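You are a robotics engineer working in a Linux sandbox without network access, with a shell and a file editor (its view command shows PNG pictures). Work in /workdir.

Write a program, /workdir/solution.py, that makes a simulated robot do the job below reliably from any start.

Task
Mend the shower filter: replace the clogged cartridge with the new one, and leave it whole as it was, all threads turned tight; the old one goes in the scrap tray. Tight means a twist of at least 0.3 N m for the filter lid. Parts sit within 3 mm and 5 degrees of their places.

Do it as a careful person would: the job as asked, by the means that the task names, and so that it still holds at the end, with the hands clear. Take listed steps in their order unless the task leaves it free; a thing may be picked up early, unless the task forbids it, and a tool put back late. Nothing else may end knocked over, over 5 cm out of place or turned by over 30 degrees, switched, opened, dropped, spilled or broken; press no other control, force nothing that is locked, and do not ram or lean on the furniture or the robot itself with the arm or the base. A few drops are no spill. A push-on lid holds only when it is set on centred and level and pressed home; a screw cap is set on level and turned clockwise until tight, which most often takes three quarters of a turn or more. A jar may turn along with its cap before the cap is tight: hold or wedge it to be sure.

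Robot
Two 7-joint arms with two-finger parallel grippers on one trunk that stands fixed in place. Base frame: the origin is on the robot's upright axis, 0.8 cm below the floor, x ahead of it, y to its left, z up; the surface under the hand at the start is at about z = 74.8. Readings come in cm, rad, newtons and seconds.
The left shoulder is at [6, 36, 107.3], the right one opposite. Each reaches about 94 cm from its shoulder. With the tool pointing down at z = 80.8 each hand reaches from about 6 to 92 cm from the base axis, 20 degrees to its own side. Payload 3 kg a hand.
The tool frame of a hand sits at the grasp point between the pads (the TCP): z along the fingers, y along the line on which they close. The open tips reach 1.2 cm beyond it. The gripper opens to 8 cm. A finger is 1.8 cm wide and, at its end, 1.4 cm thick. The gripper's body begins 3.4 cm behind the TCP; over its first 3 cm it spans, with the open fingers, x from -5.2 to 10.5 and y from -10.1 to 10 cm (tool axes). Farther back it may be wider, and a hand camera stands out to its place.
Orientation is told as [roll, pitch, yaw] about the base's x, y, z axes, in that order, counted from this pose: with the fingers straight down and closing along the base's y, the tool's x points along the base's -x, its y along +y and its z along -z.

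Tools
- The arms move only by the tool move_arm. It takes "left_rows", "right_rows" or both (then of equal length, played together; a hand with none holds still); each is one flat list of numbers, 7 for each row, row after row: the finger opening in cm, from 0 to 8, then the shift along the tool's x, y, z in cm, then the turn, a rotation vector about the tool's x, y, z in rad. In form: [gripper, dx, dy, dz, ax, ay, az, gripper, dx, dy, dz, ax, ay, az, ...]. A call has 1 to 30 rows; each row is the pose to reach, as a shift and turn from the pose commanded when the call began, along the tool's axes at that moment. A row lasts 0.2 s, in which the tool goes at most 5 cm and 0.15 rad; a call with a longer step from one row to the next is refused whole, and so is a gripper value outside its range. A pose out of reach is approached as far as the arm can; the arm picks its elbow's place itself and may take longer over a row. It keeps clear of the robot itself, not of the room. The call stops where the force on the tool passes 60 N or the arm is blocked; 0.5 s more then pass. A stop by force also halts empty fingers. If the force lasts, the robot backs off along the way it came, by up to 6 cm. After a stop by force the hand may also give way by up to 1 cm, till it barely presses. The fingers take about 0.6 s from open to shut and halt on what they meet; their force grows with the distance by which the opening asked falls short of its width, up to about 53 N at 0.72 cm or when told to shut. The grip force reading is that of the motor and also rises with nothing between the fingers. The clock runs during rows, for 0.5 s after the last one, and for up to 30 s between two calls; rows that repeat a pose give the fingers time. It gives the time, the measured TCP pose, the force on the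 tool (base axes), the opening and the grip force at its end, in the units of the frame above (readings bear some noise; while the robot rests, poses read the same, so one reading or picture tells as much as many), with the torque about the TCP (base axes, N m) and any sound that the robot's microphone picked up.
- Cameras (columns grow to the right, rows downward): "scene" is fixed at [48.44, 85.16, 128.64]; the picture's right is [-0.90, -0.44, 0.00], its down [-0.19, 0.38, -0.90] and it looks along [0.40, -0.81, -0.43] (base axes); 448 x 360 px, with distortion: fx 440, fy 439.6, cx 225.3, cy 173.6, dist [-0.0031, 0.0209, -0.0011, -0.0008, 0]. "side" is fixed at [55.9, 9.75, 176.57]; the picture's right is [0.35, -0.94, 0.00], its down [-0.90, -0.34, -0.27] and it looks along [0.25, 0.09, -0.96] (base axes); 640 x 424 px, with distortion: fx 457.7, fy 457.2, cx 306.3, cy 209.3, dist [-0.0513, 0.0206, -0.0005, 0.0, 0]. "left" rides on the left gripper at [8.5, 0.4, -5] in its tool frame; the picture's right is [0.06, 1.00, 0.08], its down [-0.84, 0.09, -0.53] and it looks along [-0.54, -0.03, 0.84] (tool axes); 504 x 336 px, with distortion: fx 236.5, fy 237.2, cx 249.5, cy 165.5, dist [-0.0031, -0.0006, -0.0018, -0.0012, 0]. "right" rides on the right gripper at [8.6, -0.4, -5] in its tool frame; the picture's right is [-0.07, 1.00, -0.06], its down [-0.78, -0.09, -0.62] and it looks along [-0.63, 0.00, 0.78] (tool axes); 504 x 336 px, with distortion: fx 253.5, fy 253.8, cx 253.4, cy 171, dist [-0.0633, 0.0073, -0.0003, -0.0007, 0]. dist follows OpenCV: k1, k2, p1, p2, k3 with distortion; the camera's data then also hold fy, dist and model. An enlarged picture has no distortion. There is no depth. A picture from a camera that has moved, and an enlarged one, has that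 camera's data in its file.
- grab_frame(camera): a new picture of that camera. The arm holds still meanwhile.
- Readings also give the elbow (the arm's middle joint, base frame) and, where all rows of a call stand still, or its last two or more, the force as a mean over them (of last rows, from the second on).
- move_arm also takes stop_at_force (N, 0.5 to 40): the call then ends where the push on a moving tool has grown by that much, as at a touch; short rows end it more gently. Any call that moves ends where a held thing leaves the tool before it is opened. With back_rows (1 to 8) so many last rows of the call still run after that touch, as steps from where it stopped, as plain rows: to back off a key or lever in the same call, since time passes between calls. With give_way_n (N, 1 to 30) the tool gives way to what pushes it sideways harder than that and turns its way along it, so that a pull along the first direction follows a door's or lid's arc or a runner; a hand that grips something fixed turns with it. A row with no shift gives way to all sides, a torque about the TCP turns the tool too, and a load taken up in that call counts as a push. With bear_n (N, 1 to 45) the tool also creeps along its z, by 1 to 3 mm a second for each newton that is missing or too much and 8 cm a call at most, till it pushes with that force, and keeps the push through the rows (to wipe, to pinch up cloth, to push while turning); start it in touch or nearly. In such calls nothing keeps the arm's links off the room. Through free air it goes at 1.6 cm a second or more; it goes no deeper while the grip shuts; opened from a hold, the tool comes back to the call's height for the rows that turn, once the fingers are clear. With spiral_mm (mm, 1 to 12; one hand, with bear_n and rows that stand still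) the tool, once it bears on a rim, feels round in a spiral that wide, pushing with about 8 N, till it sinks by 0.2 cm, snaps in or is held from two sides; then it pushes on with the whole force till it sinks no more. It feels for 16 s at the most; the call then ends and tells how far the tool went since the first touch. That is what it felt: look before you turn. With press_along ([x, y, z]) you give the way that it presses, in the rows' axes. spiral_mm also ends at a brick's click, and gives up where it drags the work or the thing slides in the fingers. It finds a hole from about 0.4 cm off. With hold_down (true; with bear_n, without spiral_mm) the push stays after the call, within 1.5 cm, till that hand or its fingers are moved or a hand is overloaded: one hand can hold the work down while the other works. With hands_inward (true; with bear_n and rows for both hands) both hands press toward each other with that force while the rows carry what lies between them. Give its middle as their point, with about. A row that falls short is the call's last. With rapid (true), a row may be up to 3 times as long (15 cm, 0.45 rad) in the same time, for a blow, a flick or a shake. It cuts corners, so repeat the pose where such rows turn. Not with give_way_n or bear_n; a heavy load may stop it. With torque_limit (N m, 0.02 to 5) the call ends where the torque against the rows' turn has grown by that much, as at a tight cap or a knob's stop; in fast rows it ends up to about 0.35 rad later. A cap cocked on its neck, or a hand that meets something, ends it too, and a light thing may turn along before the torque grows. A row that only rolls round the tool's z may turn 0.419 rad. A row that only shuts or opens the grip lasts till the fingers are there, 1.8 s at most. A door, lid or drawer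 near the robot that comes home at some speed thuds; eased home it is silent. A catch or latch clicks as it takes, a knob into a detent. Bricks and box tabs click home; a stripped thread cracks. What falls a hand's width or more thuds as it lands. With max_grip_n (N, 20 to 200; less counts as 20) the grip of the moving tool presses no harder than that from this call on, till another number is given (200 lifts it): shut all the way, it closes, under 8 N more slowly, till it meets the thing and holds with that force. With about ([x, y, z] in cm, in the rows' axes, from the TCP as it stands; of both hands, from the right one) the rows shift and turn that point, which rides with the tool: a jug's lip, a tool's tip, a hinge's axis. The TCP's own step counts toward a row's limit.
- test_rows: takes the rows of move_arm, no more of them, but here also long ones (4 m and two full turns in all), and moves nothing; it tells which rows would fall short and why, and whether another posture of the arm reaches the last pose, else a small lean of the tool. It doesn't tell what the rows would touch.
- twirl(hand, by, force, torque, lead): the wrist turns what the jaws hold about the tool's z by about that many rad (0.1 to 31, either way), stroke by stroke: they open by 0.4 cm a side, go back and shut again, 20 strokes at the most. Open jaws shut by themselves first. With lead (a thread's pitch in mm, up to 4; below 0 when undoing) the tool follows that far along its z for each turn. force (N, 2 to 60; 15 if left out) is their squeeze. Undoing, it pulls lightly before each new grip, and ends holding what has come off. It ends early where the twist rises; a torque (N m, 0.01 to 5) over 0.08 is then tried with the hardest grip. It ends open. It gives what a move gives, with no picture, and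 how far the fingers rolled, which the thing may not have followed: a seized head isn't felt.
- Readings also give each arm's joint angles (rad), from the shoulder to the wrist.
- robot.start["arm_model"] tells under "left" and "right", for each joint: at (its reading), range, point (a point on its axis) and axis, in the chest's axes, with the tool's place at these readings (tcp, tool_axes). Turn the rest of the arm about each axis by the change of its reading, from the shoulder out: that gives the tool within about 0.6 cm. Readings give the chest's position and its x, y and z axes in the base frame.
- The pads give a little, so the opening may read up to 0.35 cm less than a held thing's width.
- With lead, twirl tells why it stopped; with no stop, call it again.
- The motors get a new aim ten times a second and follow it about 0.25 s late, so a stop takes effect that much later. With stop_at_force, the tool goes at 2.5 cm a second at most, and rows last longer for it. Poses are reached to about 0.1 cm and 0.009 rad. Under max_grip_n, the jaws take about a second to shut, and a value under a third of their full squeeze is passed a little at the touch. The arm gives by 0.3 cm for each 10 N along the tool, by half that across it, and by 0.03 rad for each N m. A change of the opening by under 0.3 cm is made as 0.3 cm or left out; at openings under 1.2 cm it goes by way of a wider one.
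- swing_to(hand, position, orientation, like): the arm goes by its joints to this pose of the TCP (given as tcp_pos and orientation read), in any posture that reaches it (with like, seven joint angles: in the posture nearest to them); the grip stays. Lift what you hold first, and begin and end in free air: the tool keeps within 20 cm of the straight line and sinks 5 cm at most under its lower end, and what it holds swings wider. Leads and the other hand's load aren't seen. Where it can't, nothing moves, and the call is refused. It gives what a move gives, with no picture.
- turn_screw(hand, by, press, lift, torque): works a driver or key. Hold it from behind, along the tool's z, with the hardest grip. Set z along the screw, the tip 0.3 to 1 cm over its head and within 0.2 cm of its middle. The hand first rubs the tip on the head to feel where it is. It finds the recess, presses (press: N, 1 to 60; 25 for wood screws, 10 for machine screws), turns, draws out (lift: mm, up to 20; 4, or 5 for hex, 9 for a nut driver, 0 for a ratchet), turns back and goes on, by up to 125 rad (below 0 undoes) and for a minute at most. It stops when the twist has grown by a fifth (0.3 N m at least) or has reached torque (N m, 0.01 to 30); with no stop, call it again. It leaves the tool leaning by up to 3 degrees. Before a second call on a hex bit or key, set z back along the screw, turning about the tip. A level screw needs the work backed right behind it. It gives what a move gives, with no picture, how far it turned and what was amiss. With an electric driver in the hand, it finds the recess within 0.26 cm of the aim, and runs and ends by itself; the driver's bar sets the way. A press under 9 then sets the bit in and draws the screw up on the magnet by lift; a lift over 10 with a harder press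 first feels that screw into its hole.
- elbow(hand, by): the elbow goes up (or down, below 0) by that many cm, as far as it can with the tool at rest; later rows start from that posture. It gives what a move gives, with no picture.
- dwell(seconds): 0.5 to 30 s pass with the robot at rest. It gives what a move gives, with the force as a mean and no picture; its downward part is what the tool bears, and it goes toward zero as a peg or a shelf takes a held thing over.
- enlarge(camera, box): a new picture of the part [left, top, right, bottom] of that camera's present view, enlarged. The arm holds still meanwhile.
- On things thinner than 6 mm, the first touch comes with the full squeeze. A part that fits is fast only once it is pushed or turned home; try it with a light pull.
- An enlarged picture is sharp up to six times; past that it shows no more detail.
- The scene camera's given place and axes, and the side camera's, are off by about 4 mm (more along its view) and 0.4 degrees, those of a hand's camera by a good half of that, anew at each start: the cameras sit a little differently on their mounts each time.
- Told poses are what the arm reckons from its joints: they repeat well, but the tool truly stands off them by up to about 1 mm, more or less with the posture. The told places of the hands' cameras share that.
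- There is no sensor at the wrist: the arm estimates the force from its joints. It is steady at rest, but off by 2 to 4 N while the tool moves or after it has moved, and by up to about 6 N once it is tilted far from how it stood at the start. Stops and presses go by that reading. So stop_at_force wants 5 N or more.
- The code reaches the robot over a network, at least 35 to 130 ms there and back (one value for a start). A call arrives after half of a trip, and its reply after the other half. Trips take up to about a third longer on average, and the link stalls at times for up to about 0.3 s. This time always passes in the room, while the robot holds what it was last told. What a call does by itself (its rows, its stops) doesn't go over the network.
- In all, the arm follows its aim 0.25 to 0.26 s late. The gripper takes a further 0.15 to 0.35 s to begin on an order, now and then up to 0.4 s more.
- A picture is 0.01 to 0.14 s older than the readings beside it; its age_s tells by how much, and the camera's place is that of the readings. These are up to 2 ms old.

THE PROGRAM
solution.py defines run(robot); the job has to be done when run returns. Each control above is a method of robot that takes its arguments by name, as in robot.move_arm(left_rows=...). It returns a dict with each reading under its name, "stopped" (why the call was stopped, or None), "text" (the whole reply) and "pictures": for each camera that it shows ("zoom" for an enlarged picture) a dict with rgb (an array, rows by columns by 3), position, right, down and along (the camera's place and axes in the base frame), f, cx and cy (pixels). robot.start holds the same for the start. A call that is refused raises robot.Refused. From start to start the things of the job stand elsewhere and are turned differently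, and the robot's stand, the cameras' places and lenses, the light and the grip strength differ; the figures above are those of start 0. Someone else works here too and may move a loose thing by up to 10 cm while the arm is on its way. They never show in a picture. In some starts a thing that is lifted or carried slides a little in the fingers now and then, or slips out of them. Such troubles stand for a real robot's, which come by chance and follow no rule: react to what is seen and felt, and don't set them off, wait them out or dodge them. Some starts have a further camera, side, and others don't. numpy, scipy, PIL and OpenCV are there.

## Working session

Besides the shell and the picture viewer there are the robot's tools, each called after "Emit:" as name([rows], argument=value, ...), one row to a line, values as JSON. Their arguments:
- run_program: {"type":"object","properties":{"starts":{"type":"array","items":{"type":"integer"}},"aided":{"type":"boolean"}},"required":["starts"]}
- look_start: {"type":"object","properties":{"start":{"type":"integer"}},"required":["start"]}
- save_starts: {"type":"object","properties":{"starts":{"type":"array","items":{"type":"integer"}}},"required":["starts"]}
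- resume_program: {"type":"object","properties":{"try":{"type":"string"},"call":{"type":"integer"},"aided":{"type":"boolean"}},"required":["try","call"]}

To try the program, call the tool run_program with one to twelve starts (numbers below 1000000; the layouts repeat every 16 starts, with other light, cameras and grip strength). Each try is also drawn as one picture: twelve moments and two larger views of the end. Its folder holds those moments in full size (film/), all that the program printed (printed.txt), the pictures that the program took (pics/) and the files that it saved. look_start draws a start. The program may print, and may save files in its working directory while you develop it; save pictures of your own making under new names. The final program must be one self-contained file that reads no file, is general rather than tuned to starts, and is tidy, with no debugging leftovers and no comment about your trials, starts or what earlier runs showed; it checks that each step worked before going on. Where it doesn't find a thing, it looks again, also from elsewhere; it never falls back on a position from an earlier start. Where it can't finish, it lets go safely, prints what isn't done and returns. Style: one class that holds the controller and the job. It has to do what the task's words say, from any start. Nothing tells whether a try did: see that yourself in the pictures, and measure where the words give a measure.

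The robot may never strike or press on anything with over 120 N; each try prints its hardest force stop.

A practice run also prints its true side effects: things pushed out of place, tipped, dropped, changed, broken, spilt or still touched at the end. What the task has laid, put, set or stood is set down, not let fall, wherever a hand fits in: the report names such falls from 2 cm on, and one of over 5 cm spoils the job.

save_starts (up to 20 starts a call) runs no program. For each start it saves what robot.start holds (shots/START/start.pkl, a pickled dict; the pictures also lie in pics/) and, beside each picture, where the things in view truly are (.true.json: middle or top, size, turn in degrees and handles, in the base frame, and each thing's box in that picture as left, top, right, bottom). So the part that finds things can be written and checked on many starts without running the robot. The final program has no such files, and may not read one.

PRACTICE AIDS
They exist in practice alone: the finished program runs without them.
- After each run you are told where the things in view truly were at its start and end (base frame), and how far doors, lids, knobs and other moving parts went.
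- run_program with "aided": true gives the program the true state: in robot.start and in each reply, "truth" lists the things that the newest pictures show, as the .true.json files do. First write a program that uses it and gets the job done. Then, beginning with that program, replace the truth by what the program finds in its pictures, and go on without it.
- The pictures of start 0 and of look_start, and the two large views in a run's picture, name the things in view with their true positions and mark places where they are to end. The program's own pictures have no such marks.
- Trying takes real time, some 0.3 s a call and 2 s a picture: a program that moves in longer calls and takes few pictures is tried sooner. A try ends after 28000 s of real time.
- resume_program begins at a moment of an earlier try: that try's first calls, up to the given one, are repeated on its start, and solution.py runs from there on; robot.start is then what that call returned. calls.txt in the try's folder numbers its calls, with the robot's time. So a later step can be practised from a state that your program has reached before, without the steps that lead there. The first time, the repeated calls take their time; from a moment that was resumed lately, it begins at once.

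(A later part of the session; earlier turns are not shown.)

```bash
cd /workdir && wc -l src/*.py && cat src/a_head.py
```

```text
  113 src/a_head.py
  170 src/b_vision.py
  154 src/c_finding.py
  140 src/d_motion.py
  260 src/e_handling.py
  183 src/f_twohands.py
  123 src/g_job.py
 1143 total
"""Mends a shower filter: lid off, old cartridge into the tray, new one in, lid on tight.

Lengths are in cm, angles in rad. A thing's pose is [foot (3), axis (3), size, lift], where lift
tells how far a lid or cartridge on the housing stands above its seat. A tool's pose is
[TCP (3), yaw, bank, lean]; with a lean above zero the fingers point along the yaw.
"""
from contextlib import suppress
from itertools import product
from operator import itemgetter
from types import SimpleNamespace

import cv2
import numpy as np
from scipy.linalg import null_space
from scipy.spatial.transform import Rotation

UP = np.array([0.0, 0.0, 1.0])
QUARTER = np.pi / 2
FIRST, SECOND = itemgetter(0), itemgetter(1)

# The robot.
SIDE = {'right': -1, 'left': 1}
SHOULDER = np.array([6.0, 36.0, 107.3])
WRIST, REACH = 21.5, 77.0  # from the TCP back to the wrist, and from there to the shoulder
ROLL = 2.4  # how far the wrist rolls either way from the middle of its range
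OPEN, TIP, PAD_GIVE = 8.0, 1.2, 0.03
HAND_OUTLINE = np.array([
    *product([-0.9, 0.9], [-4.7, 4.7], [TIP]),  # fingertips
    *product([0], [-6, 6], [-1.5]),  # knuckles
    *product([-2.4, 0, 2.4], np.linspace(-10, 10, 9), [-3.4, -8]),  # palm
    *product([-5.2], [-3, 0, 3], [-4.6, -8]),  # back of the hand
    *product([6.6, 10.6], [-2.2, 2.2], [-3.4, -6.6]),  # camera
    *product([-4.5, 4.5], [-4, 0, 4], [-12, -16, -20, -24])])  # wrist
MOUNT_DOUBT = np.array([[0.25], [0.005]])  # how far a camera may be shifted and turned on its hand
ARM_DOUBT = 0.06  # how far a hand may be from where its arm reckons
REST = (62, 31, 0)  # x, y and yaw of the left hand; the right one mirrors it
VANTAGES = [(59, 17, 0), (58, 42, 0.3), (70, 16, -0.4), (48, 24, 0.5)]

# The room. Heights count from the table, whose own height is felt.
TABLE = 74.8
BOARD, TRAY_FLOOR, TRAY_RIM, TRAY_RADIUS = 1.2, 1.6, 4.4, 8.0
TRAVEL_HEIGHT, SURVEY_HEIGHT = 22.0, 31.0
CLEARANCE = 1.6  # under a load
SEARCH_X, SEARCH_Y = (48, 97), (-66, 72)

# The filter at size 1. The housing goes by four names, after what it carries.
STATES = ['filter', 'clogged', 'housing', 'loaded', 'filter']
NAMES = {'lid': 'lid', 'old': 'old cartridge', 'new': 'new cartridge', 'filter': 'filter',
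         'clogged': 'housing', 'housing': 'housing', 'loaded': 'housing'}
CARRIES = {'filter': 'lid', 'clogged': 'old', 'loaded': 'new'}
SEAT = {'lid': 6.9, 'old': 0.85, 'new': 0.85}
LIFTS = {'filter': [1], 'clogged': range(1, 8), 'loaded': range(1, 8)}  # where the part may stick
RIM, BODY_WIDTH = 8.1, 5.75
THREAD, LEAD = 1.0, 0.048  # the lid's whole travel, and its travel for each radian
BLUE, BROWN, PALE, PLAIN = range(4)

# A shape has walls (radius, from, to, tint, view), rings (radius, height, view of the near half,
# and of the far one if it ever shows) and faces (radius, height, tint, view).
BELOW, ANY, ABOVE = -1, 0, 1  # from where a feature is in view
LID = ([(3.03, 0, 4.0, BLUE, ANY), (0.59, 4.7, 5.8, PLAIN, ABOVE)],
       [(3.02, 0, ANY, BELOW), (2.7, 0, BELOW, BELOW), (2.97, 3.63, ABOVE), (2.92, 4.25, ANY, ABOVE),
        (0.54, 5.83, ABOVE, ABOVE)],
       [(2.2, 4.4, BLUE, ABOVE), (1.0, 0, BLUE, BELOW)])
BODY = ([(2.92, 0.2, 6.9, PALE, ANY)], [(2.91, 0.2, ANY, BELOW)], [(1.5, 0, PALE, BELOW)])
NECK = ([], [(2.91, 6.9, ANY), (2.42, RIM, ABOVE)], [])
MOUTH = ([], [(2.91, 6.9, ANY), (2.42, RIM, ABOVE, ABOVE)], [(1.4, RIM, PLAIN, ABOVE)])
OLD_HEAD, NEW_HEAD = (([(2.25, 8.8, 9.4, cap, ANY), (2.16, 7.3, 8.8, pleats, ANY)],
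                       [(2.25, 8.8, ANY), (2.08, 9.6, ANY, ABOVE), (0.61, 9.6, ABOVE, ABOVE)],
                       [(1.4, 9.6, cap, ABOVE)]) for cap, pleats in ((PLAIN, BROWN), (BLUE, PALE)))
OLD_FOOT, NEW_FOOT = (([(2.25, 0.2, 0.8, cap, ANY), (2.16, 0.8, 7.3, pleats, ANY)],
                       [(2.14, 0.8, ANY), (2.24, 0.18, ANY, BELOW), (0.61, 0, BELOW, BELOW)],
                       [(1.4, 0, cap, BELOW)]) for cap, pleats in ((PLAIN, BROWN), (BLUE, PALE)))
KINDS = {name: SimpleNamespace(fixed=fixed, lifted=lifted, radius=radius, height=height, grip=grip, wall=wall)
         for name, fixed, lifted, radius, height, grip, wall in [
             ('lid', [LID], [], 3.03, 5.8, 3.1, 4.2),
             ('old', [OLD_FOOT, OLD_HEAD], [], 2.25, 9.6, 8.0, 9.4),
             ('new', [NEW_FOOT, NEW_HEAD], [], 2.25, 9.6, 8.0, 9.4),
             ('filter', [BODY], [LID], 3.03, 12.8, 10.1, 11.1),
             ('clogged', [BODY, NECK], [OLD_HEAD], 2.9, 10.45, 7.4, RIM),
             ('loaded', [BODY, NECK], [NEW_HEAD], 2.9, 10.45, 7.4, RIM),
             ('housing', [BODY, MOUTH], [], 2.9, RIM, 6.6, 6.9),
             ('flank', [BODY, NECK], [], 2.9, RIM, 6.6, 6.9)]}  # what shows of it under a load

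# Matching scores, forces (N) and twists (N m).
FAINT, LIKELY, SURE, CLEAR = 0.14, 0.19, 0.27, 0.33
ENOUGH = {'lid': CLEAR, 'old': 0.22, 'new': 0.22}  # to take a thing as found, where that is not SURE
TOUCH, PULL, PUSH, PRESS = 7, 11, 24, 40
SNUG, TIGHT = 0.5, 0.8
LEANS = [0.3, 0.42, 0.54, 0.15, 0]  # of a grip from above; pads in line with a part's ribs may catch on them
SWING = 0.45  # half a stroke of the twisting hand while the other one holds the housing
STROKES, ATTEMPTS = 42, 12


class FilterMender:
    """The controller and the job. A step that goes wrong raises RuntimeError and is tried again."""

    def __init__(self, robot):
        self.robot = robot
        self.reading = robot.start
        self.jaws = dict.fromkeys(SIDE, OPEN)
        self.mounts = {}  # the shift and turn of each hand's camera from what is told
        self.random = np.random.default_rng(0)
        self.samples = {kind: self.sample(kind) for kind in KINDS}
        self.table = TABLE
        self.size, self.size_doubt = 0.96, 0.04
        self.stage = 0  # index into STATES of what the housing was when this step began
        self.body = 'filter'  # what it is now
        self.things = {}  # poses of what is neither held nor in the tray
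        self.bare = []  # places where the table itself has been felt
        self.load = None
        self.tray = self.home = self.bench = None
        self.unscrewed = False  # whether the lid sits loose on the housing
```

```bash
cd /workdir && cat src/d_motion.py src/e_handling.py
```

```text
    # ---------------------------------------------------------------- moving the arms

    @staticmethod
    def axes(tool):
        """The tool's x, y and z as columns."""
        return Rotation.from_euler('ZXY', tool[3:] * [1, 1, -1]).as_matrix() * [-1, 1, -1]

    @staticmethod
    def from_shoulder(hand, place):
        return place - (SHOULDER * [1, SIDE[hand], 1])[:len(place)]

    def bearing(self, hand, place):
        ahead, aside = self.from_shoulder(hand, place[:2])
        return np.arctan2(aside, ahead)

    def mid_yaw(self, hand, place):
        """The yaw in the middle of the wrist's range."""
        return self.bearing(hand, place) - 0.8 * SIDE[hand]

    def unwrap(self, hand, place, yaw):
        middle = self.mid_yaw(hand, place)
        return middle + (yaw - middle + np.pi) % (2 * np.pi) - np.pi

    def yaws(self, hand, place, wish):
        """Yaws within the wrist's range, the nearest to the wish first."""
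        middle = self.mid_yaw(hand, place)
        options = np.clip(wish + 0.3 * np.arange(-16, 17), middle - ROLL, middle + ROLL)
        return sorted(set(options), key=lambda yaw: abs(yaw - wish))

    def reaches(self, hand, tool):
        wrist = tool[:3] - WRIST * self.axes(tool)[:, 2]
        return np.linalg.norm(self.from_shoulder(hand, wrist)) < REACH

    def pose(self, hand):
        place = np.array(self.reading[hand + '_tcp_pos'], float)
        yaw, bank, pitch = Rotation.from_euler('xyz', self.reading[hand + '_orientation']).as_euler('ZXY')
        return np.r_[place, self.unwrap(hand, place, yaw), bank, -pitch]

    @staticmethod
    def raised(tool, by):
        return tool + by * np.eye(6)[2]

    def send(self, hand, rows, **options):
        """Plays rows of shifts and turns with the jaws as they are; tells why the arm stopped."""
        rows = [float(value) for row in rows for value in (self.jaws[hand], *row)]
        self.reading = self.robot.move_arm(**{hand + '_rows': rows}, **options)
        load, stopped = self.load, self.reading['stopped'] or ''
        if load:
            told = 'left the tool' in stopped and f'{load.hand} hand' in stopped
            if told or self.reading[load.hand + '_opening'] < load.width - 1.5:
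                self.load = None
                raise RuntimeError(f'the {NAMES[load.kind]} has slipped out')
        return stopped

    def follow(self, hand, stops, pace=4.0, turn=0.1, **options):
        """Goes through these tool poses, at most pace and turn a row; tells why it stopped short."""
        stops = list(stops)
        for _ in range(12):
            here = last = self.pose(hand)
            inverse, rows = self.axes(here).T, []
            while stops and len(rows) < 24:
                gap = stops[0] - last
                count = np.ceil(max(np.linalg.norm(gap[:3]) / pace, np.abs(gap[3:]).sum() / turn))
                last = stops.pop(0) if count <= 1 else last + gap / count
                rotation = Rotation.from_matrix(inverse @ self.axes(last))
                rows.append(np.r_[inverse @ (last - here)[:3], rotation.as_rotvec()])
            stopped = self.send(hand, rows, **options)
            if stopped or not stops:
                return stopped
        return 'the arm does not follow'

    def move(self, hand, *stops, pace=4.0):
        """Goes through tool poses in free air. An arm that was pressing on something needs a second go."""
        for way in (stops, stops[-1:]):
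            stopped = self.follow(hand, way, pace)
            if stopped:
                break
            if np.linalg.norm((self.pose(hand) - stops[-1])[:3]) < 1.0:
                return
        raise RuntimeError(f'the {hand} hand fell short: {stopped or "out of reach"}')

    def nudge(self, hand, rise=0.0, yaw=0.0):
        """A small step from the pose last asked for, so that any push on the work stays."""
        return self.follow(hand, [self.pose(hand) + [0, 0, rise, yaw, 0, 0]], 0.4, 0.02)

    def feel(self, hand, goal, pace=0.3, force=TOUCH):
        """Goes gently toward a pose; tells whether it met something. One stop alone may be noise."""
        last = None
        for _ in range(8):
            if not self.follow(hand, [goal], pace, stop_at_force=force):
                return False
            here = self.pose(hand)[:3]
            if last is not None and np.linalg.norm(here - last) < 0.2:
                break
            last, pace = here, 0.2
        return True

    def travel(self, hand, goal):
        """Takes an empty hand to a pose over the top of everything, the other one making room."""
        other = 'left' if hand == 'right' else 'right'
        if self.jaws[other] == OPEN:
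            self.rest(other)
        self.hop(hand, goal)

    def within_reach(self, hand, tool):
        """The same pose, drawn toward the shoulder if the arm would be stretched there."""
        back = np.r_[self.from_shoulder(hand, tool[:2]) / 200, 0, 0, 0, 0]
        return next(tool - k * back for k in range(200) if self.reaches(hand, tool - k * back))

    def hop(self, hand, goal):
        here = self.pose(hand)
        if np.linalg.norm((goal - here) * [1, 1, 1, 10, 10, 10]) > 0.6:
            high = [self.raised(end, max(self.table + TRAVEL_HEIGHT - end[2], 0)) for end in (here, goal)]
            self.move(hand, *(self.within_reach(hand, tool) for tool in np.linspace(*high, 6)), goal)

    def rest(self, hand, vantage=REST):
        x, y, yaw = vantage
        self.hop(hand, np.array([x, y * SIDE[hand], self.table + SURVEY_HEIGHT, yaw * SIDE[hand], 0, 0]))

    def overlook(self, place, side=0):
        """A close view of a place from the nearer hand, from behind it or from one side of that."""
        hand = 'left' if place[1] > 0 else 'right'
        yaw = self.bearing(hand, place) + 0.9 * side
        spot = place[:2] - 3 * np.array([np.cos(yaw), np.sin(yaw)])
        with suppress(RuntimeError):  # a view from as near as the arm gets will do
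            self.travel(hand, self.within_reach(hand, np.r_[spot, self.table + TRAVEL_HEIGHT, yaw, 0, 0]))
        return self.look(hand)

    def set_jaws(self, hand, opening):
        self.jaws[hand] = opening
        self.send(hand, np.zeros((3, 6)))
        return self.reading[hand + '_opening']

    def grip(self, hand, width):
        """Shuts the jaws on something that is about so wide at size 1."""
        opening = self.set_jaws(hand, 0)
        if abs(opening - width * self.size) > 0.85:
            raise RuntimeError(f'the {hand} hand has no proper grip')
        return opening

    # ---------------------------------------------------------------- taking and setting down

    def lowest(self, tool, outline, floor=0.2, skip=None):
        """The least height of the TCP at which these points of the tool clear the table and all things."""
        discs = [(self.tray, TRAY_RADIUS, self.table + TRAY_RIM)]
        for kind, pose in self.things.items():
            radius = KINDS[kind].radius * self.size
            for height in np.linspace(0, KINDS[kind].height + pose[7], 0 if kind == skip else 5):
                point = self.along(pose, height)
                discs.append((point[:2], radius, point[2] + radius * np.hypot(*pose[3:5])))
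        points = outline @ self.axes(tool).T
        ground = np.full(len(points), self.table + floor)
        for middle, radius, top in discs:
            over = np.linalg.norm(points[:, :2] + tool[:2] - middle, axis=1) < radius + 1
            ground[over] = np.maximum(ground[over], top + 0.3)
        return (ground - points[:, 2]).max()

    def crowding(self, tool, skip=None):
        """How deep the hand would stick in things at that pose."""
        return max(self.lowest(tool, HAND_OUTLINE, skip=skip) - tool[2], 0)

    def load_outline(self):
        """Both ends of the held thing in the tool's axes."""
        shape, pose = KINDS[self.load.kind], self.load.pose
        angles = np.arange(12) * np.pi / 6
        ring = np.c_[np.cos(angles), np.sin(angles)] @ null_space([pose[3:6]]).T * shape.radius * self.size
        return np.vstack([ring + self.along(pose, height) for height in (0, shape.wall)])

    @staticmethod
    def grip_height(kind, pose):
        """Where along a thing the fingers go; the palm would meet the rim of an upturned lid."""
        return 1.1 if pose[5] < -0.5 else KINDS[kind].grip

    def best_grip(self, kind, pose, goal):
        """The handiest way to take a thing, and whether that hand gets it to the goal."""
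        place = self.along(pose, self.grip_height(kind, pose))
        options = []
        for hand in SIDE:
            middle = self.mid_yaw(hand, place)
            if self.upright(pose):
                wish = self.bearing(hand, place)
                yaws, leans = self.yaws(hand, place, wish), sorted(LEANS) if kind == 'new' else LEANS
            else:  # the camera goes on the side of the thing's head, so that leaning back stands it up
                wish = self.unwrap(hand, place, np.arctan2(-pose[4], -pose[3]))
                yaws, leans = [np.clip(wish, middle - ROLL - 0.3, middle + ROLL + 0.3)], [0.45, 0.2, 0, -0.3, -0.6]
            for yaw, lean in product(yaws, leans):
                tool = np.r_[place, yaw, 0, lean]
                if self.reaches(hand, tool):
                    serves = self.reaches(hand, np.r_[goal, place[2], self.bearing(hand, goal), 0, lean])
                    cost = (5 * self.crowding(tool, kind) + 6 * abs(lean - leans[0]) - 0.02 * SIDE[hand] * place[1]
                            + (abs(yaw - wish) / 4 + 5 * (not serves) if self.upright(pose) else 8 * abs(yaw - wish)))
                    options.append(SimpleNamespace(cost=cost, hand=hand, tool=tool, pose=pose,
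                                                   serves=serves and self.upright(pose)))
        if not options:
            raise RuntimeError(f'the {NAMES[kind]} is out of reach')
        return min(options, key=lambda option: option.cost)

    def take(self, kind, goal):
        """Grips a loose thing and lifts it; gives the hand, and whether it can go on to the goal."""
        pose = self.things[kind]
        grip = self.best_grip(kind, pose, goal)
        flipped = np.r_[self.along(pose, KINDS[kind].wall), -pose[3:6], pose[6:]]
        if kind in ('old', 'new') and pose[5] < 0.5:  # a cartridge's two ends are alike
            grip = min(grip, self.best_grip(kind, flipped, goal), key=lambda option: option.cost)
        elif kind == 'lid' and abs(pose[5]) < 0.5:  # a lid's are told apart only from low down
            self.travel(grip.hand, self.raised(grip.tool, 6))
            views = [self.look(grip.hand)]
            pose, _ = max((self.fit_resting(views, kind, way, 0.5) for way in (pose, flipped)), key=SECOND)
            grip = self.best_grip(kind, pose, goal)
        self.things[kind] = grip.pose
        self.close_on(grip.hand, kind, grip.tool, self.grip_height(kind, grip.pose))
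        opening = self.grip(grip.hand, 2 * KINDS[kind].radius)
        if self.size_doubt:
            self.size, self.size_doubt = (opening + PAD_GIVE) / (2 * KINDS[kind].radius), 0
        self.bear(grip.hand, kind, self.things.pop(kind))
        self.lift()
        return grip.hand, grip.serves

    def close_on(self, hand, kind, tool, height):
        """Brings the open fingers round a thing at that height, looking at it on the way."""
        def aim():
            return np.r_[self.along(self.things[kind], height), tool[3:]]

        above = self.raised(aim(), 6)
        self.travel(hand, above)
        self.confirm(hand, kind)
        self.move(hand, self.raised(aim(), 4.5))
        if self.feel(hand, aim(), 0.5) and self.pose(hand)[2] > aim()[2] + 0.8:
            raise RuntimeError(f'the fingers met something over the {NAMES[kind]}')
        if self.upright(self.things[kind]):
            self.confirm(hand, kind, close=True)
        if np.linalg.norm((aim() - self.pose(hand))[:2]) > 0.3:
            self.move(hand, np.r_[aim()[:2], self.pose(hand)[2], tool[3:]])

    def bear(self, hand, kind, pose):
        """Notes that the hand has just shut on a thing that was at that pose."""
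        tool = self.pose(hand)
        self.load = SimpleNamespace(hand=hand, kind=kind, width=self.reading[hand + '_opening'], source=tool,
                                    stood=self.upright(pose), pose=None, firm=True)
        self.note_load(pose)
        self.load.pose[[1, 4]] = 0  # the jaws centre it

    def note_load(self, pose):
        tool = self.pose(self.load.hand)
        self.load.pose = np.r_[(pose[:3] - tool[:3]) @ self.axes(tool), pose[3:6] @ self.axes(tool), pose[6:]]

    def load_pose(self):
        tool, pose = self.pose(self.load.hand), self.load.pose
        return np.r_[tool[:3] + self.axes(tool) @ pose[:3], self.axes(tool) @ pose[3:6], pose[6:]]

    def watch_load(self):
        """Looks whether the load has slid in the fingers, and notes how it sits now."""
        load = self.load
        views, pose = [self.look(load.hand)], self.load_pose()
        ahead, across, down = self.axes(self.pose(load.hand)).T
        steady, steady_score = self.fit(views, load.kind, pose, [0.1 * ahead, 0.05 * across, 0.1 * down], lift=0.1)
        slid, slid_score = self.fit(views, load.kind, pose - 0.6 * np.eye(8)[2],
                                    [0.3 * ahead, 0.05 * across, 0.8 * UP], [0.12 * across], lift=0.1)
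        if load.stood and max(steady_score, slid_score) < LIKELY:
            raise RuntimeError(f'the {NAMES[load.kind]} is not to be seen in the hand')
        self.note_load(slid if slid_score > steady_score + 0.04 else steady)
        if load.firm and -load.pose[:3] @ load.pose[3:6] > KINDS[load.kind].wall * self.size + 0.4:
            raise RuntimeError(f'the {NAMES[load.kind]} has slid to the fingertips')
        return views

    def lift(self):
        self.carry(self.pose(self.load.hand))
        return self.watch_load()

    def carry(self, goal):
        """Takes the load to just over a tool pose, no higher than the things on the way call for."""
        here = self.pose(self.load.hand)
        count = int(max(np.linalg.norm((goal - here)[:2]), np.abs(goal - here)[3:].sum() / 0.09)) + 2
        path = np.linspace(here, goal, count)
        if abs(goal[5] - here[5]) > 0.3:
            path[1:-1] = [self.within_reach(self.load.hand, tool) for tool in path[1:-1]]
        outline = np.vstack([HAND_OUTLINE, self.load_outline()])
        least = np.pad([self.lowest(tool, outline, BOARD) + CLEARANCE for tool in path], 2, 'edge')
        least = np.max([least[k:k + count] for k in range(5)], axis=0)
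        path[:, 2] = np.minimum(np.maximum.accumulate(least), np.maximum.accumulate(least[::-1])[::-1])
        self.move(self.load.hand, *path, pace=1.5)

    def stance(self, spot, level):
        """The tool pose that stands the load there (or lays it, if one turn of the hand won't do)."""
        load = self.load
        lean = np.arctan2(-load.pose[3], -load.pose[5])
        least, most, slack = (-1.0, 0.55, 0.45) if load.kind == 'lid' else (-QUARTER, QUARTER, 0.15)
        lean = np.clip(lean + QUARTER * (lean < least - slack), least, most)  # or the hand meets the table
        options = []
        for yaw in self.yaws(load.hand, spot, self.pose(load.hand)[3] if load.stood else SIDE[load.hand] * QUARTER):
            tool = np.array([0, 0, 0, yaw, 0, lean])
            outline = self.load_outline() @ self.axes(tool).T
            tool[:3] = np.r_[spot - outline[:, :2].mean(0), level - outline[:, 2].min()]
            if self.reaches(load.hand, tool):
                options.append(tool)
        return min(options, key=self.crowding, default=None)

    def spots(self, near):
        """Places on the bare table before the board, the nearest first."""
        spots = np.array(list(product(self.bench + np.arange(-6, 3, 1.5), np.arange(-30, 31, 2))))
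        return spots[np.argsort(np.linalg.norm(spots - near, axis=1))]

    def is_free(self, spot):
        angles = np.arange(12) * np.pi / 6
        ring = np.c_[np.cos(angles), np.sin(angles), 0 * angles]
        return self.lowest(np.r_[spot, 0, 0, 0, 0], np.vstack([2 * ring, 5 * ring])) < self.table + 1

    def set_aside(self, near):
        """Sets the load down on the table, as near to that place as there is room."""
        for spot in filter(self.is_free, self.spots(near)):
            tool = self.stance(spot, self.table)
            if tool is not None and self.crowding(tool) < 0.3:
                return self.set_down(spot, self.table)
        raise RuntimeError(f'there is no room for the {NAMES[self.load.kind]}')

    def bring_over(self, spot, level):
        """Carries the load to just over that place; gives the tool pose at which it will touch down."""
        tool = self.stance(spot, level)
        if tool is None:
            raise RuntimeError(f'the place for the {NAMES[self.load.kind]} is out of reach')
        self.carry(tool)
        return tool

    def set_down(self, spot, level):
        self.bring_over(spot, level)
        self.watch_load()
        tool, hand = self.bring_over(spot, level), self.load.hand
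        if not self.feel(hand, self.raised(tool, -2.5)):
            raise RuntimeError(f'the {NAMES[self.load.kind]} does not touch down')
        if self.pose(hand)[2] > tool[2] + 0.6:
            self.watch_load()
            if self.pose(hand)[2] + (self.load_outline() @ self.axes(self.pose(hand))[2]).min() > level + 0.8:
                raise RuntimeError(f'something is in the way under the {NAMES[self.load.kind]}')
        elif level == self.table:
            self.bare.append(spot)
        self.release(self.load.kind, self.load_pose())

    def release(self, kind, pose):
        """Lets go of what now rests at that pose, sees that it stays there, and rises."""
        hand = self.load.hand
        self.load, self.things[kind] = None, pose
        if self.upright(pose):
            self.open_jaws(hand, kind)
            self.confirm(hand, kind, close=True)
        else:
            self.open_jaws(hand)
        self.move(hand, self.raised(self.pose(hand), 6), pace=1.5)

    def open_jaws(self, hand, kind=None):
        """Opens from a grip, and works the pads loose if they cling; a thing of that kind is watched."""
        width, tool = self.reading[hand + '_opening'], self.pose(hand)

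        def dragged():
            pose, score = self.fit([self.look(hand)], kind, self.things[kind], np.diag([0.4, 0.4, 0.1]))
            aside = (pose[:3] - self.pose(hand)[:3]) @ self.axes(tool)[:, 1]
            return score > LIKELY and abs(aside) > (OPEN - width) / 2 - 0.25

        sink, turn, _, rock = np.diag([0, 0, -0.6, 0.15, 0, 0.14])[2:]
        wiggle = [sink, 2 * turn, -2 * turn, rock, -rock] if abs(tool[5]) < 0.4 else [turn, -turn]
        for way in (-1, 1) * 3:
            if self.set_jaws(hand, OPEN) > OPEN - 0.5 and not (kind and dragged()):
                return
            self.set_jaws(hand, min(width + 0.9, OPEN))
            self.follow(hand, tool + [*wiggle, way * turn], 0.4)
            self.set_jaws(hand, 0)
        self.set_jaws(hand, OPEN)

    def fetch(self, kind, goal):
        """Gets a thing upright into a hand that reaches the goal, by way of the table if need be."""
        for _ in range(4):
            hand, serves = self.take(kind, goal)
            if serves:
                return hand
            stood = self.load.stood
            self.set_aside((self.bench - 3, 0 if stood else 14 * SIDE[hand]))
            if not stood:
                self.take_stock()
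            if kind not in self.things:
                break
        raise RuntimeError(f'the {NAMES[kind]} does not stay upright')

    def let_go(self):
        """After a setback: sets down what is still held, opens both hands and takes them clear."""
        load, self.load = self.load, None
        if load and self.set_jaws(load.hand, 0) > 0.5:
            self.load, load.firm, load.width = load, False, self.reading[load.hand + '_opening']
            try:
                if np.linalg.norm((self.pose(load.hand) - load.source)[:2]) > 1:
                    self.watch_load()
                    self.set_aside(self.pose(load.hand)[:2])
            except RuntimeError as setback:
                print(f'While setting down: {setback}.')
            self.load, tool = None, self.pose(load.hand)
            if self.jaws[load.hand] == 0 and self.set_jaws(load.hand, 0) > 0.5:
                self.feel(load.hand, self.raised(tool, self.table + TIP + 1 - tool[2]), 0.5)
        for hand in SIDE:
            if self.jaws[hand] != OPEN:
                self.open_jaws(hand)
            self.rest(hand)
```

```bash
cd /workdir && cat src/f_twohands.py src/g_job.py
```

```text
    # ---------------------------------------------------------------- work on the housing

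    def holding_pose(self, spot, back=0.5):
        """The left hand lies flat: under the lid if there is one, else clear of a rising cartridge."""
        height, lean = (4.95, -1.43) if self.body == 'filter' else (5.55, -1.55)
        return np.array([spot[0], spot[1] + back, self.table + height, QUARTER, 0, lean])

    def twisting_pose(self, pose, swing, back=0.25):
        """The right hand leans away from the left one's camera."""
        tool = np.r_[self.along(pose, 9.7 + pose[7]), QUARTER + swing, 0, 0.92]
        tool[:3] -= back * self.axes(tool)[:, 2]
        return tool

    def is_workable(self, spot, for_holding):
        """Whether both hands get at the housing when it stands there."""
        if not all(self.reaches(hand, np.r_[spot, self.table + TRAVEL_HEIGHT, 0, 0, 0]) for hand in SIDE):
            return False
        pose = np.r_[spot, self.table, UP, self.size, 0]
        tools = [self.holding_pose(spot, back) for back in (0.5, 4, 8)]
        tools += [self.twisting_pose(pose, swing) for swing in (-SWING, 0, SWING)]
        return not for_holding or spot[0] < self.bench + 3 and max(self.crowding(t, self.body) for t in tools) < 0.2

    def settle(self, for_holding):
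        """Sees that the housing stands where it can be worked on."""
        pose = self.things[self.body]
        if not (self.upright(pose) and pose[2] < self.table + 0.8 and self.is_workable(pose[:2], for_holding)):
            spot = self.work_spot()
            self.fetch(self.body, spot)
            self.set_down(spot, self.table)

    def work_spot(self):
        for spot in self.spots((self.bench, 0)):
            if self.is_free(spot) and self.is_workable(spot, True):
                return spot
        raise RuntimeError('there is no room to work on the housing')

    def hold_housing(self):
        self.settle(True)
        self.travel('left', self.holding_pose(self.things[self.body], 8))
        pose = self.confirm('left', self.body)
        self.move('left', self.holding_pose(pose, 5.5))
        if self.feel('left', self.holding_pose(pose), 0.5):
            raise RuntimeError('the left hand met something before the housing')
        self.grip('left', BODY_WIDTH)
        pose[0] = self.pose('left')[0]

    def leave_housing(self):
        self.open_jaws('left', self.body)
        self.move('left', self.raised(self.holding_pose(self.things[self.body], 8), 1), pace=1.5)
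        self.confirm('left', self.body)
        self.rest('left')

    def held_twisting(self, way):
        """Holds the housing and grips the lid anew for each stroke; way 1 undoes it, -1 does it up.

        Gives the pose at which each stroke is to end, and the twist that is read before it.
        """
        self.hold_housing()
        pose = self.things['filter']
        self.travel('right', self.twisting_pose(pose, -way * SWING, 7))
        if self.feel('right', self.twisting_pose(pose, -way * SWING), 0.5):
            raise RuntimeError('the right hand met something before the lid')
        for _ in range(STROKES):
            bias = self.twist()
            self.grip('right', 2 * KINDS['lid'].radius)
            yield self.twisting_pose(pose, way * SWING), bias
            pose[7] = np.clip(pose[7] + way * 2 * SWING * LEAD, 0, THREAD)
            self.open_jaws('right')
            self.move('right', self.twisting_pose(pose, -way * SWING))

    def end_twisting(self):
        self.open_jaws('right')
        self.move('right', self.twisting_pose(self.things['filter'], self.pose('right')[3] - QUARTER, 8), pace=1.5)
        self.leave_housing()

    def twist(self):
        """The twist between the two hands; above zero it tightens the lid."""
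        return (self.reading['right_moment'][2] - self.reading['left_moment'][2]) / 2

    def unscrew_lid(self):
        """Undoes the lid till a light pull shows that it is off its thread."""
        for end, _ in self.held_twisting(1):
            self.follow('right', [end], turn=0.06)
            if self.things['filter'][7] > THREAD / 2:
                gap = (self.pose('right') - self.pose('left'))[2]
                self.nudge('right', rise=0.6)
                self.unscrewed = (self.pose('right') - self.pose('left'))[2] > gap + 0.45
                self.nudge('right', rise=-0.6)
                if self.unscrewed:
                    return self.end_twisting()
        raise RuntimeError('the lid does not come off')

    def tighten_lid(self):
        """Turns till the twist is well over what is asked, or the pads slip under a good one.

        Tells whether that came about with the lid down on its seat. A cocked lid is not forced.
        """
        snug, tight = 0, False
        for end, bias in self.held_twisting(-1):
            limit = TIGHT if self.things['filter'][7] < THREAD / 2 else SNUG
            self.follow('right', [self.raised(end, -0.3)], turn=0.05, torque_limit=SNUG)
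            twists = [self.twist() - bias]
            while min(twists[-2:]) < limit and self.pose('right')[3] > end[3] + 0.03 and len(twists) < 40:
                self.nudge('right', yaw=-0.03)
                twists.append(self.twist() - bias)
            snug = snug + 1 if twists[-1] > SNUG else 0
            tight = min(twists[-2:]) >= limit or snug == 2
            if tight:
                break
        self.end_twisting()
        return tight and self.things['filter'][7] < THREAD / 3

    def remove_lid(self, rest):
        """Unscrews the lid, sees after a short lift that the housing stays down, and sets the lid aside."""
        if not self.unscrewed:
            self.unscrew_lid()
        pose = self.things['filter']
        tool = np.r_[0, 0, 0, self.bearing('right', pose), 0, LEANS[0]]
        self.close_on('right', 'filter', tool, KINDS['filter'].grip + pose[7])
        self.grip('right', 2 * KINDS['lid'].radius)
        self.take_off(rest)
        self.unscrewed = False
        self.nudge('right', rise=1.5)
        views = [self.look('right')]
        stays, hangs = (self.fit(views, 'flank', self.things[rest] + rise * np.eye(8)[2], 0.08 * np.eye(3))[1]
                        for rise in (0, 1.5))
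        if hangs > stays:
            raise RuntimeError('the lid is still on its thread')
        self.lift()
        self.set_aside(self.lid_place())

    def take_off(self, rest):
        """Notes that the lid or cartridge now goes with the right hand, and what rests without it."""
        part, pose = CARRIES[self.body], self.things.pop(self.body)
        self.bear('right', part, np.r_[self.along(pose, SEAT[part] + pose[7]), pose[3:7], 0])
        self.body, self.things[rest] = rest, np.r_[pose[:7], 0]

    def put_on(self, part):
        """Fetches the cartridge or the lid and lowers it home; gives the hand and the joint pose."""
        hand = self.fetch(part, self.things[self.body][:2])
        housing = self.things[self.body]
        self.bring_over(housing[:2], self.along(housing, KINDS[self.body].height)[2])
        housing, score = self.fit(self.watch_load(), 'flank', housing, 0.4 * np.eye(3)[:2])
        if score < LIKELY:
            raise RuntimeError('the housing is not where it was')
        self.things[self.body] = housing
        seat = self.along(housing, SEAT[part])[2]
        entered = (KINDS[self.body].height - SEAT[part] - 1) * self.size
        home = self.stance(housing[:2], seat + 6)
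        for tried in range(9):
            aside = 0.2 * np.sqrt(tried) * np.array([np.cos(2.4 * tried), np.sin(2.4 * tried)])
            tool = home + [*aside, -6, 0, 0, 0]
            self.move(hand, np.r_[tool[:2], self.pose(hand)[2], tool[3:]])
            self.feel(hand, self.raised(tool, -0.5), 0.4)
            if part == 'new':
                self.feel(hand, self.raised(tool, -1), 0.3, PRESS if tried else PUSH)
            proud = self.pose(hand)[2] - tool[2]
            if proud < entered:
                del self.things[self.body]
                self.body = STATES[self.stage + 1]
                self.things[self.body] = np.r_[self.load_pose()[:2], housing[2:7], max(proud, 0) / self.size]
                return hand
            self.nudge(hand, rise=0.9)
        raise RuntimeError(f'the {NAMES[part]} does not go on the housing')

    def press_home(self):
        """Presses the new cartridge into its seat with the shut fingertips."""
        self.settle(False)
        pose = self.things['loaded']
        yaw = self.bearing('left', pose)
        self.travel('left', np.r_[self.along(pose, 15 + pose[7]), yaw, 0, 0])
        seated = np.r_[self.along(self.confirm('left', 'loaded'), KINDS['loaded'].height) + TIP * UP, yaw, 0, 0]
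        above = self.raised(seated, self.pose('left')[2] - seated[2])
        self.set_jaws('left', 0)
        self.move('left', above)
        self.feel('left', self.raised(seated, -1))
        self.feel('left', self.raised(seated, -2.5), 0.2, PRESS)
        proud = self.pose('left')[2] - seated[2]
        self.move('left', above, pace=1.5)
        self.set_jaws('left', OPEN)
        if abs(proud) > 0.35:
            raise RuntimeError('the new cartridge is not in its seat')

    # ---------------------------------------------------------------- the job

    def get_ready(self):
        """Feels the table's height, stands the filter before the robot and checks the cameras on it."""
        if self.bench is None:
            self.bench = self.things['filter'][0] - 14.5
            spot = self.work_spot()
            self.travel('left', np.r_[spot, TABLE + TIP + 4, 0, 0, 0])
            if not self.feel('left', np.r_[spot, TABLE + TIP - 4, 0, 0, 0]):
                self.bench = None
                raise RuntimeError('the table is not to be felt')
            self.table = self.pose('left')[2] - TIP
            for pose in filter(self.upright, self.things.values()):
                pose[2:6] = self.table + BOARD, *UP
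        if self.size_doubt:
            self.home = self.things['filter'][:2]
        self.settle(True)
        self.calibrate()

    def open_filter(self):
        if self.body == 'filter':
            self.remove_lid('clogged')
        elif not self.upright(self.things['lid']) or np.linalg.norm(self.things['lid'][:2] - self.lid_place()) > 5:
            self.fetch('lid', self.lid_place())
            self.set_aside(self.lid_place())

    def lid_place(self):
        return np.array([self.bench - 1.5, -20])

    def pull_old(self):
        """Holds the housing and draws the old cartridge out, turning it to and fro where it binds."""
        self.hold_housing()
        pose = self.things['clogged']
        tool = np.r_[self.along(pose, RIM + pose[7]) + 1.7 * UP, QUARTER, 0, 0.6]
        clear = tool[2] + (RIM - SEAT['old'] - pose[7]) * self.size + 1.6
        self.travel('right', tool - np.r_[5 * self.axes(tool)[:, 2], 0, 0, 0])
        self.feel('right', tool, 0.5)
        self.grip('right', 2 * KINDS['old'].radius)
        self.take_off('housing')
        for _ in range(STROKES):
            self.nudge('right', rise=0.7 * (self.pose('right')[2] < clear))
            if self.reading['right_force'][2] < -PULL:
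                self.follow('right', self.pose('right') + np.outer([0.25, -0.25, 0], np.eye(6)[3]), turn=0.06)
            elif self.pose('right')[2] >= clear:
                self.watch_load()
                self.carry(tool + [3, -7, 0, 0, 0, 0])
                return self.leave_housing()
        raise RuntimeError('the old cartridge does not come out')

    def discard_old(self):
        if self.body == 'clogged':
            self.pull_old()
        elif not self.old_is_in_tray():
            self.fetch('old', self.tray)
        if self.load:
            self.set_down(self.tray, self.table + TRAY_FLOOR)
            view = self.overlook(self.tray)
            tray = self.red_box(view)
            self.things['old'], score = self.fit_resting([view], 'old', self.things['old'], 0.4)
            if tray is None or np.linalg.norm(tray - self.tray) > 2 or score < LIKELY or not self.old_is_in_tray():
                raise RuntimeError('the old cartridge is not to be seen in the tray')

    def old_is_in_tray(self):
        pose = self.things['old']
        middle = self.along(pose, KINDS['old'].height / 2)
        low = pose[2] < self.table + TRAY_RIM - 1.5 if self.upright(pose) else middle[2] < self.table + TRAY_RIM + 0.3
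        return low and np.linalg.norm(middle[:2] - self.tray) < 2.5

    def insert_new(self):
        if self.body == 'housing':
            self.settle(False)
            self.nudge(self.put_on('new'), rise=0.2)
            self.release('loaded', self.things['loaded'])
        self.press_home()

    def close_filter(self):
        if self.body == 'loaded':
            self.settle(False)
            hand = self.put_on('lid')
            press, turn = np.diag([0, 0, -0.5, -1.2, 0, 0])[2:4]
            self.follow(hand, self.pose(hand) + [press, press + turn, turn], 0.4, 0.06)  # starts the thread
            self.release('filter', self.things['filter'])
        if not self.tighten_lid():
            self.remove_lid('loaded')
            raise RuntimeError('the lid did not go down on its seat')

    def put_back(self):
        if not self.upright(self.things['filter']) or np.linalg.norm(self.things['filter'][:2] - self.home) > 1:
            self.fetch('filter', self.home)
            self.set_down(self.home, self.table + BOARD)

    def attempt(self, step):
        """Does a step; after a setback it lets go, sees how things stand and goes on from there."""
        for tried in range(ATTEMPTS):
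            try:
                if tried or not self.things:
                    self.let_go()
                    self.take_stock()
                step()
                return True
            except (RuntimeError, self.robot.Refused) as setback:
                print(f'Setback: {setback}.')
        return False

    def mend(self):
        steps = [(0, self.get_ready, 'getting the filter'), (0, self.open_filter, 'taking the lid off'),
                 (1, self.discard_old, 'putting the old cartridge in the tray'),
                 (2, self.insert_new, 'seating the new cartridge'),
                 (3, self.close_filter, 'screwing the lid tight'), (4, self.put_back, 'putting the filter back')]
        undone = []
        for stage, step, words in steps:
            self.stage = stage
            if undone or not self.attempt(step):
                undone.append(words)
        try:
            self.let_go()
        except (RuntimeError, self.robot.Refused):
            undone.append('taking the hands clear')
        print(f'Not done: {", ".join(undone)}.' if undone else 'The filter is mended.')


def run(robot):
    FilterMender(robot).mend()
```

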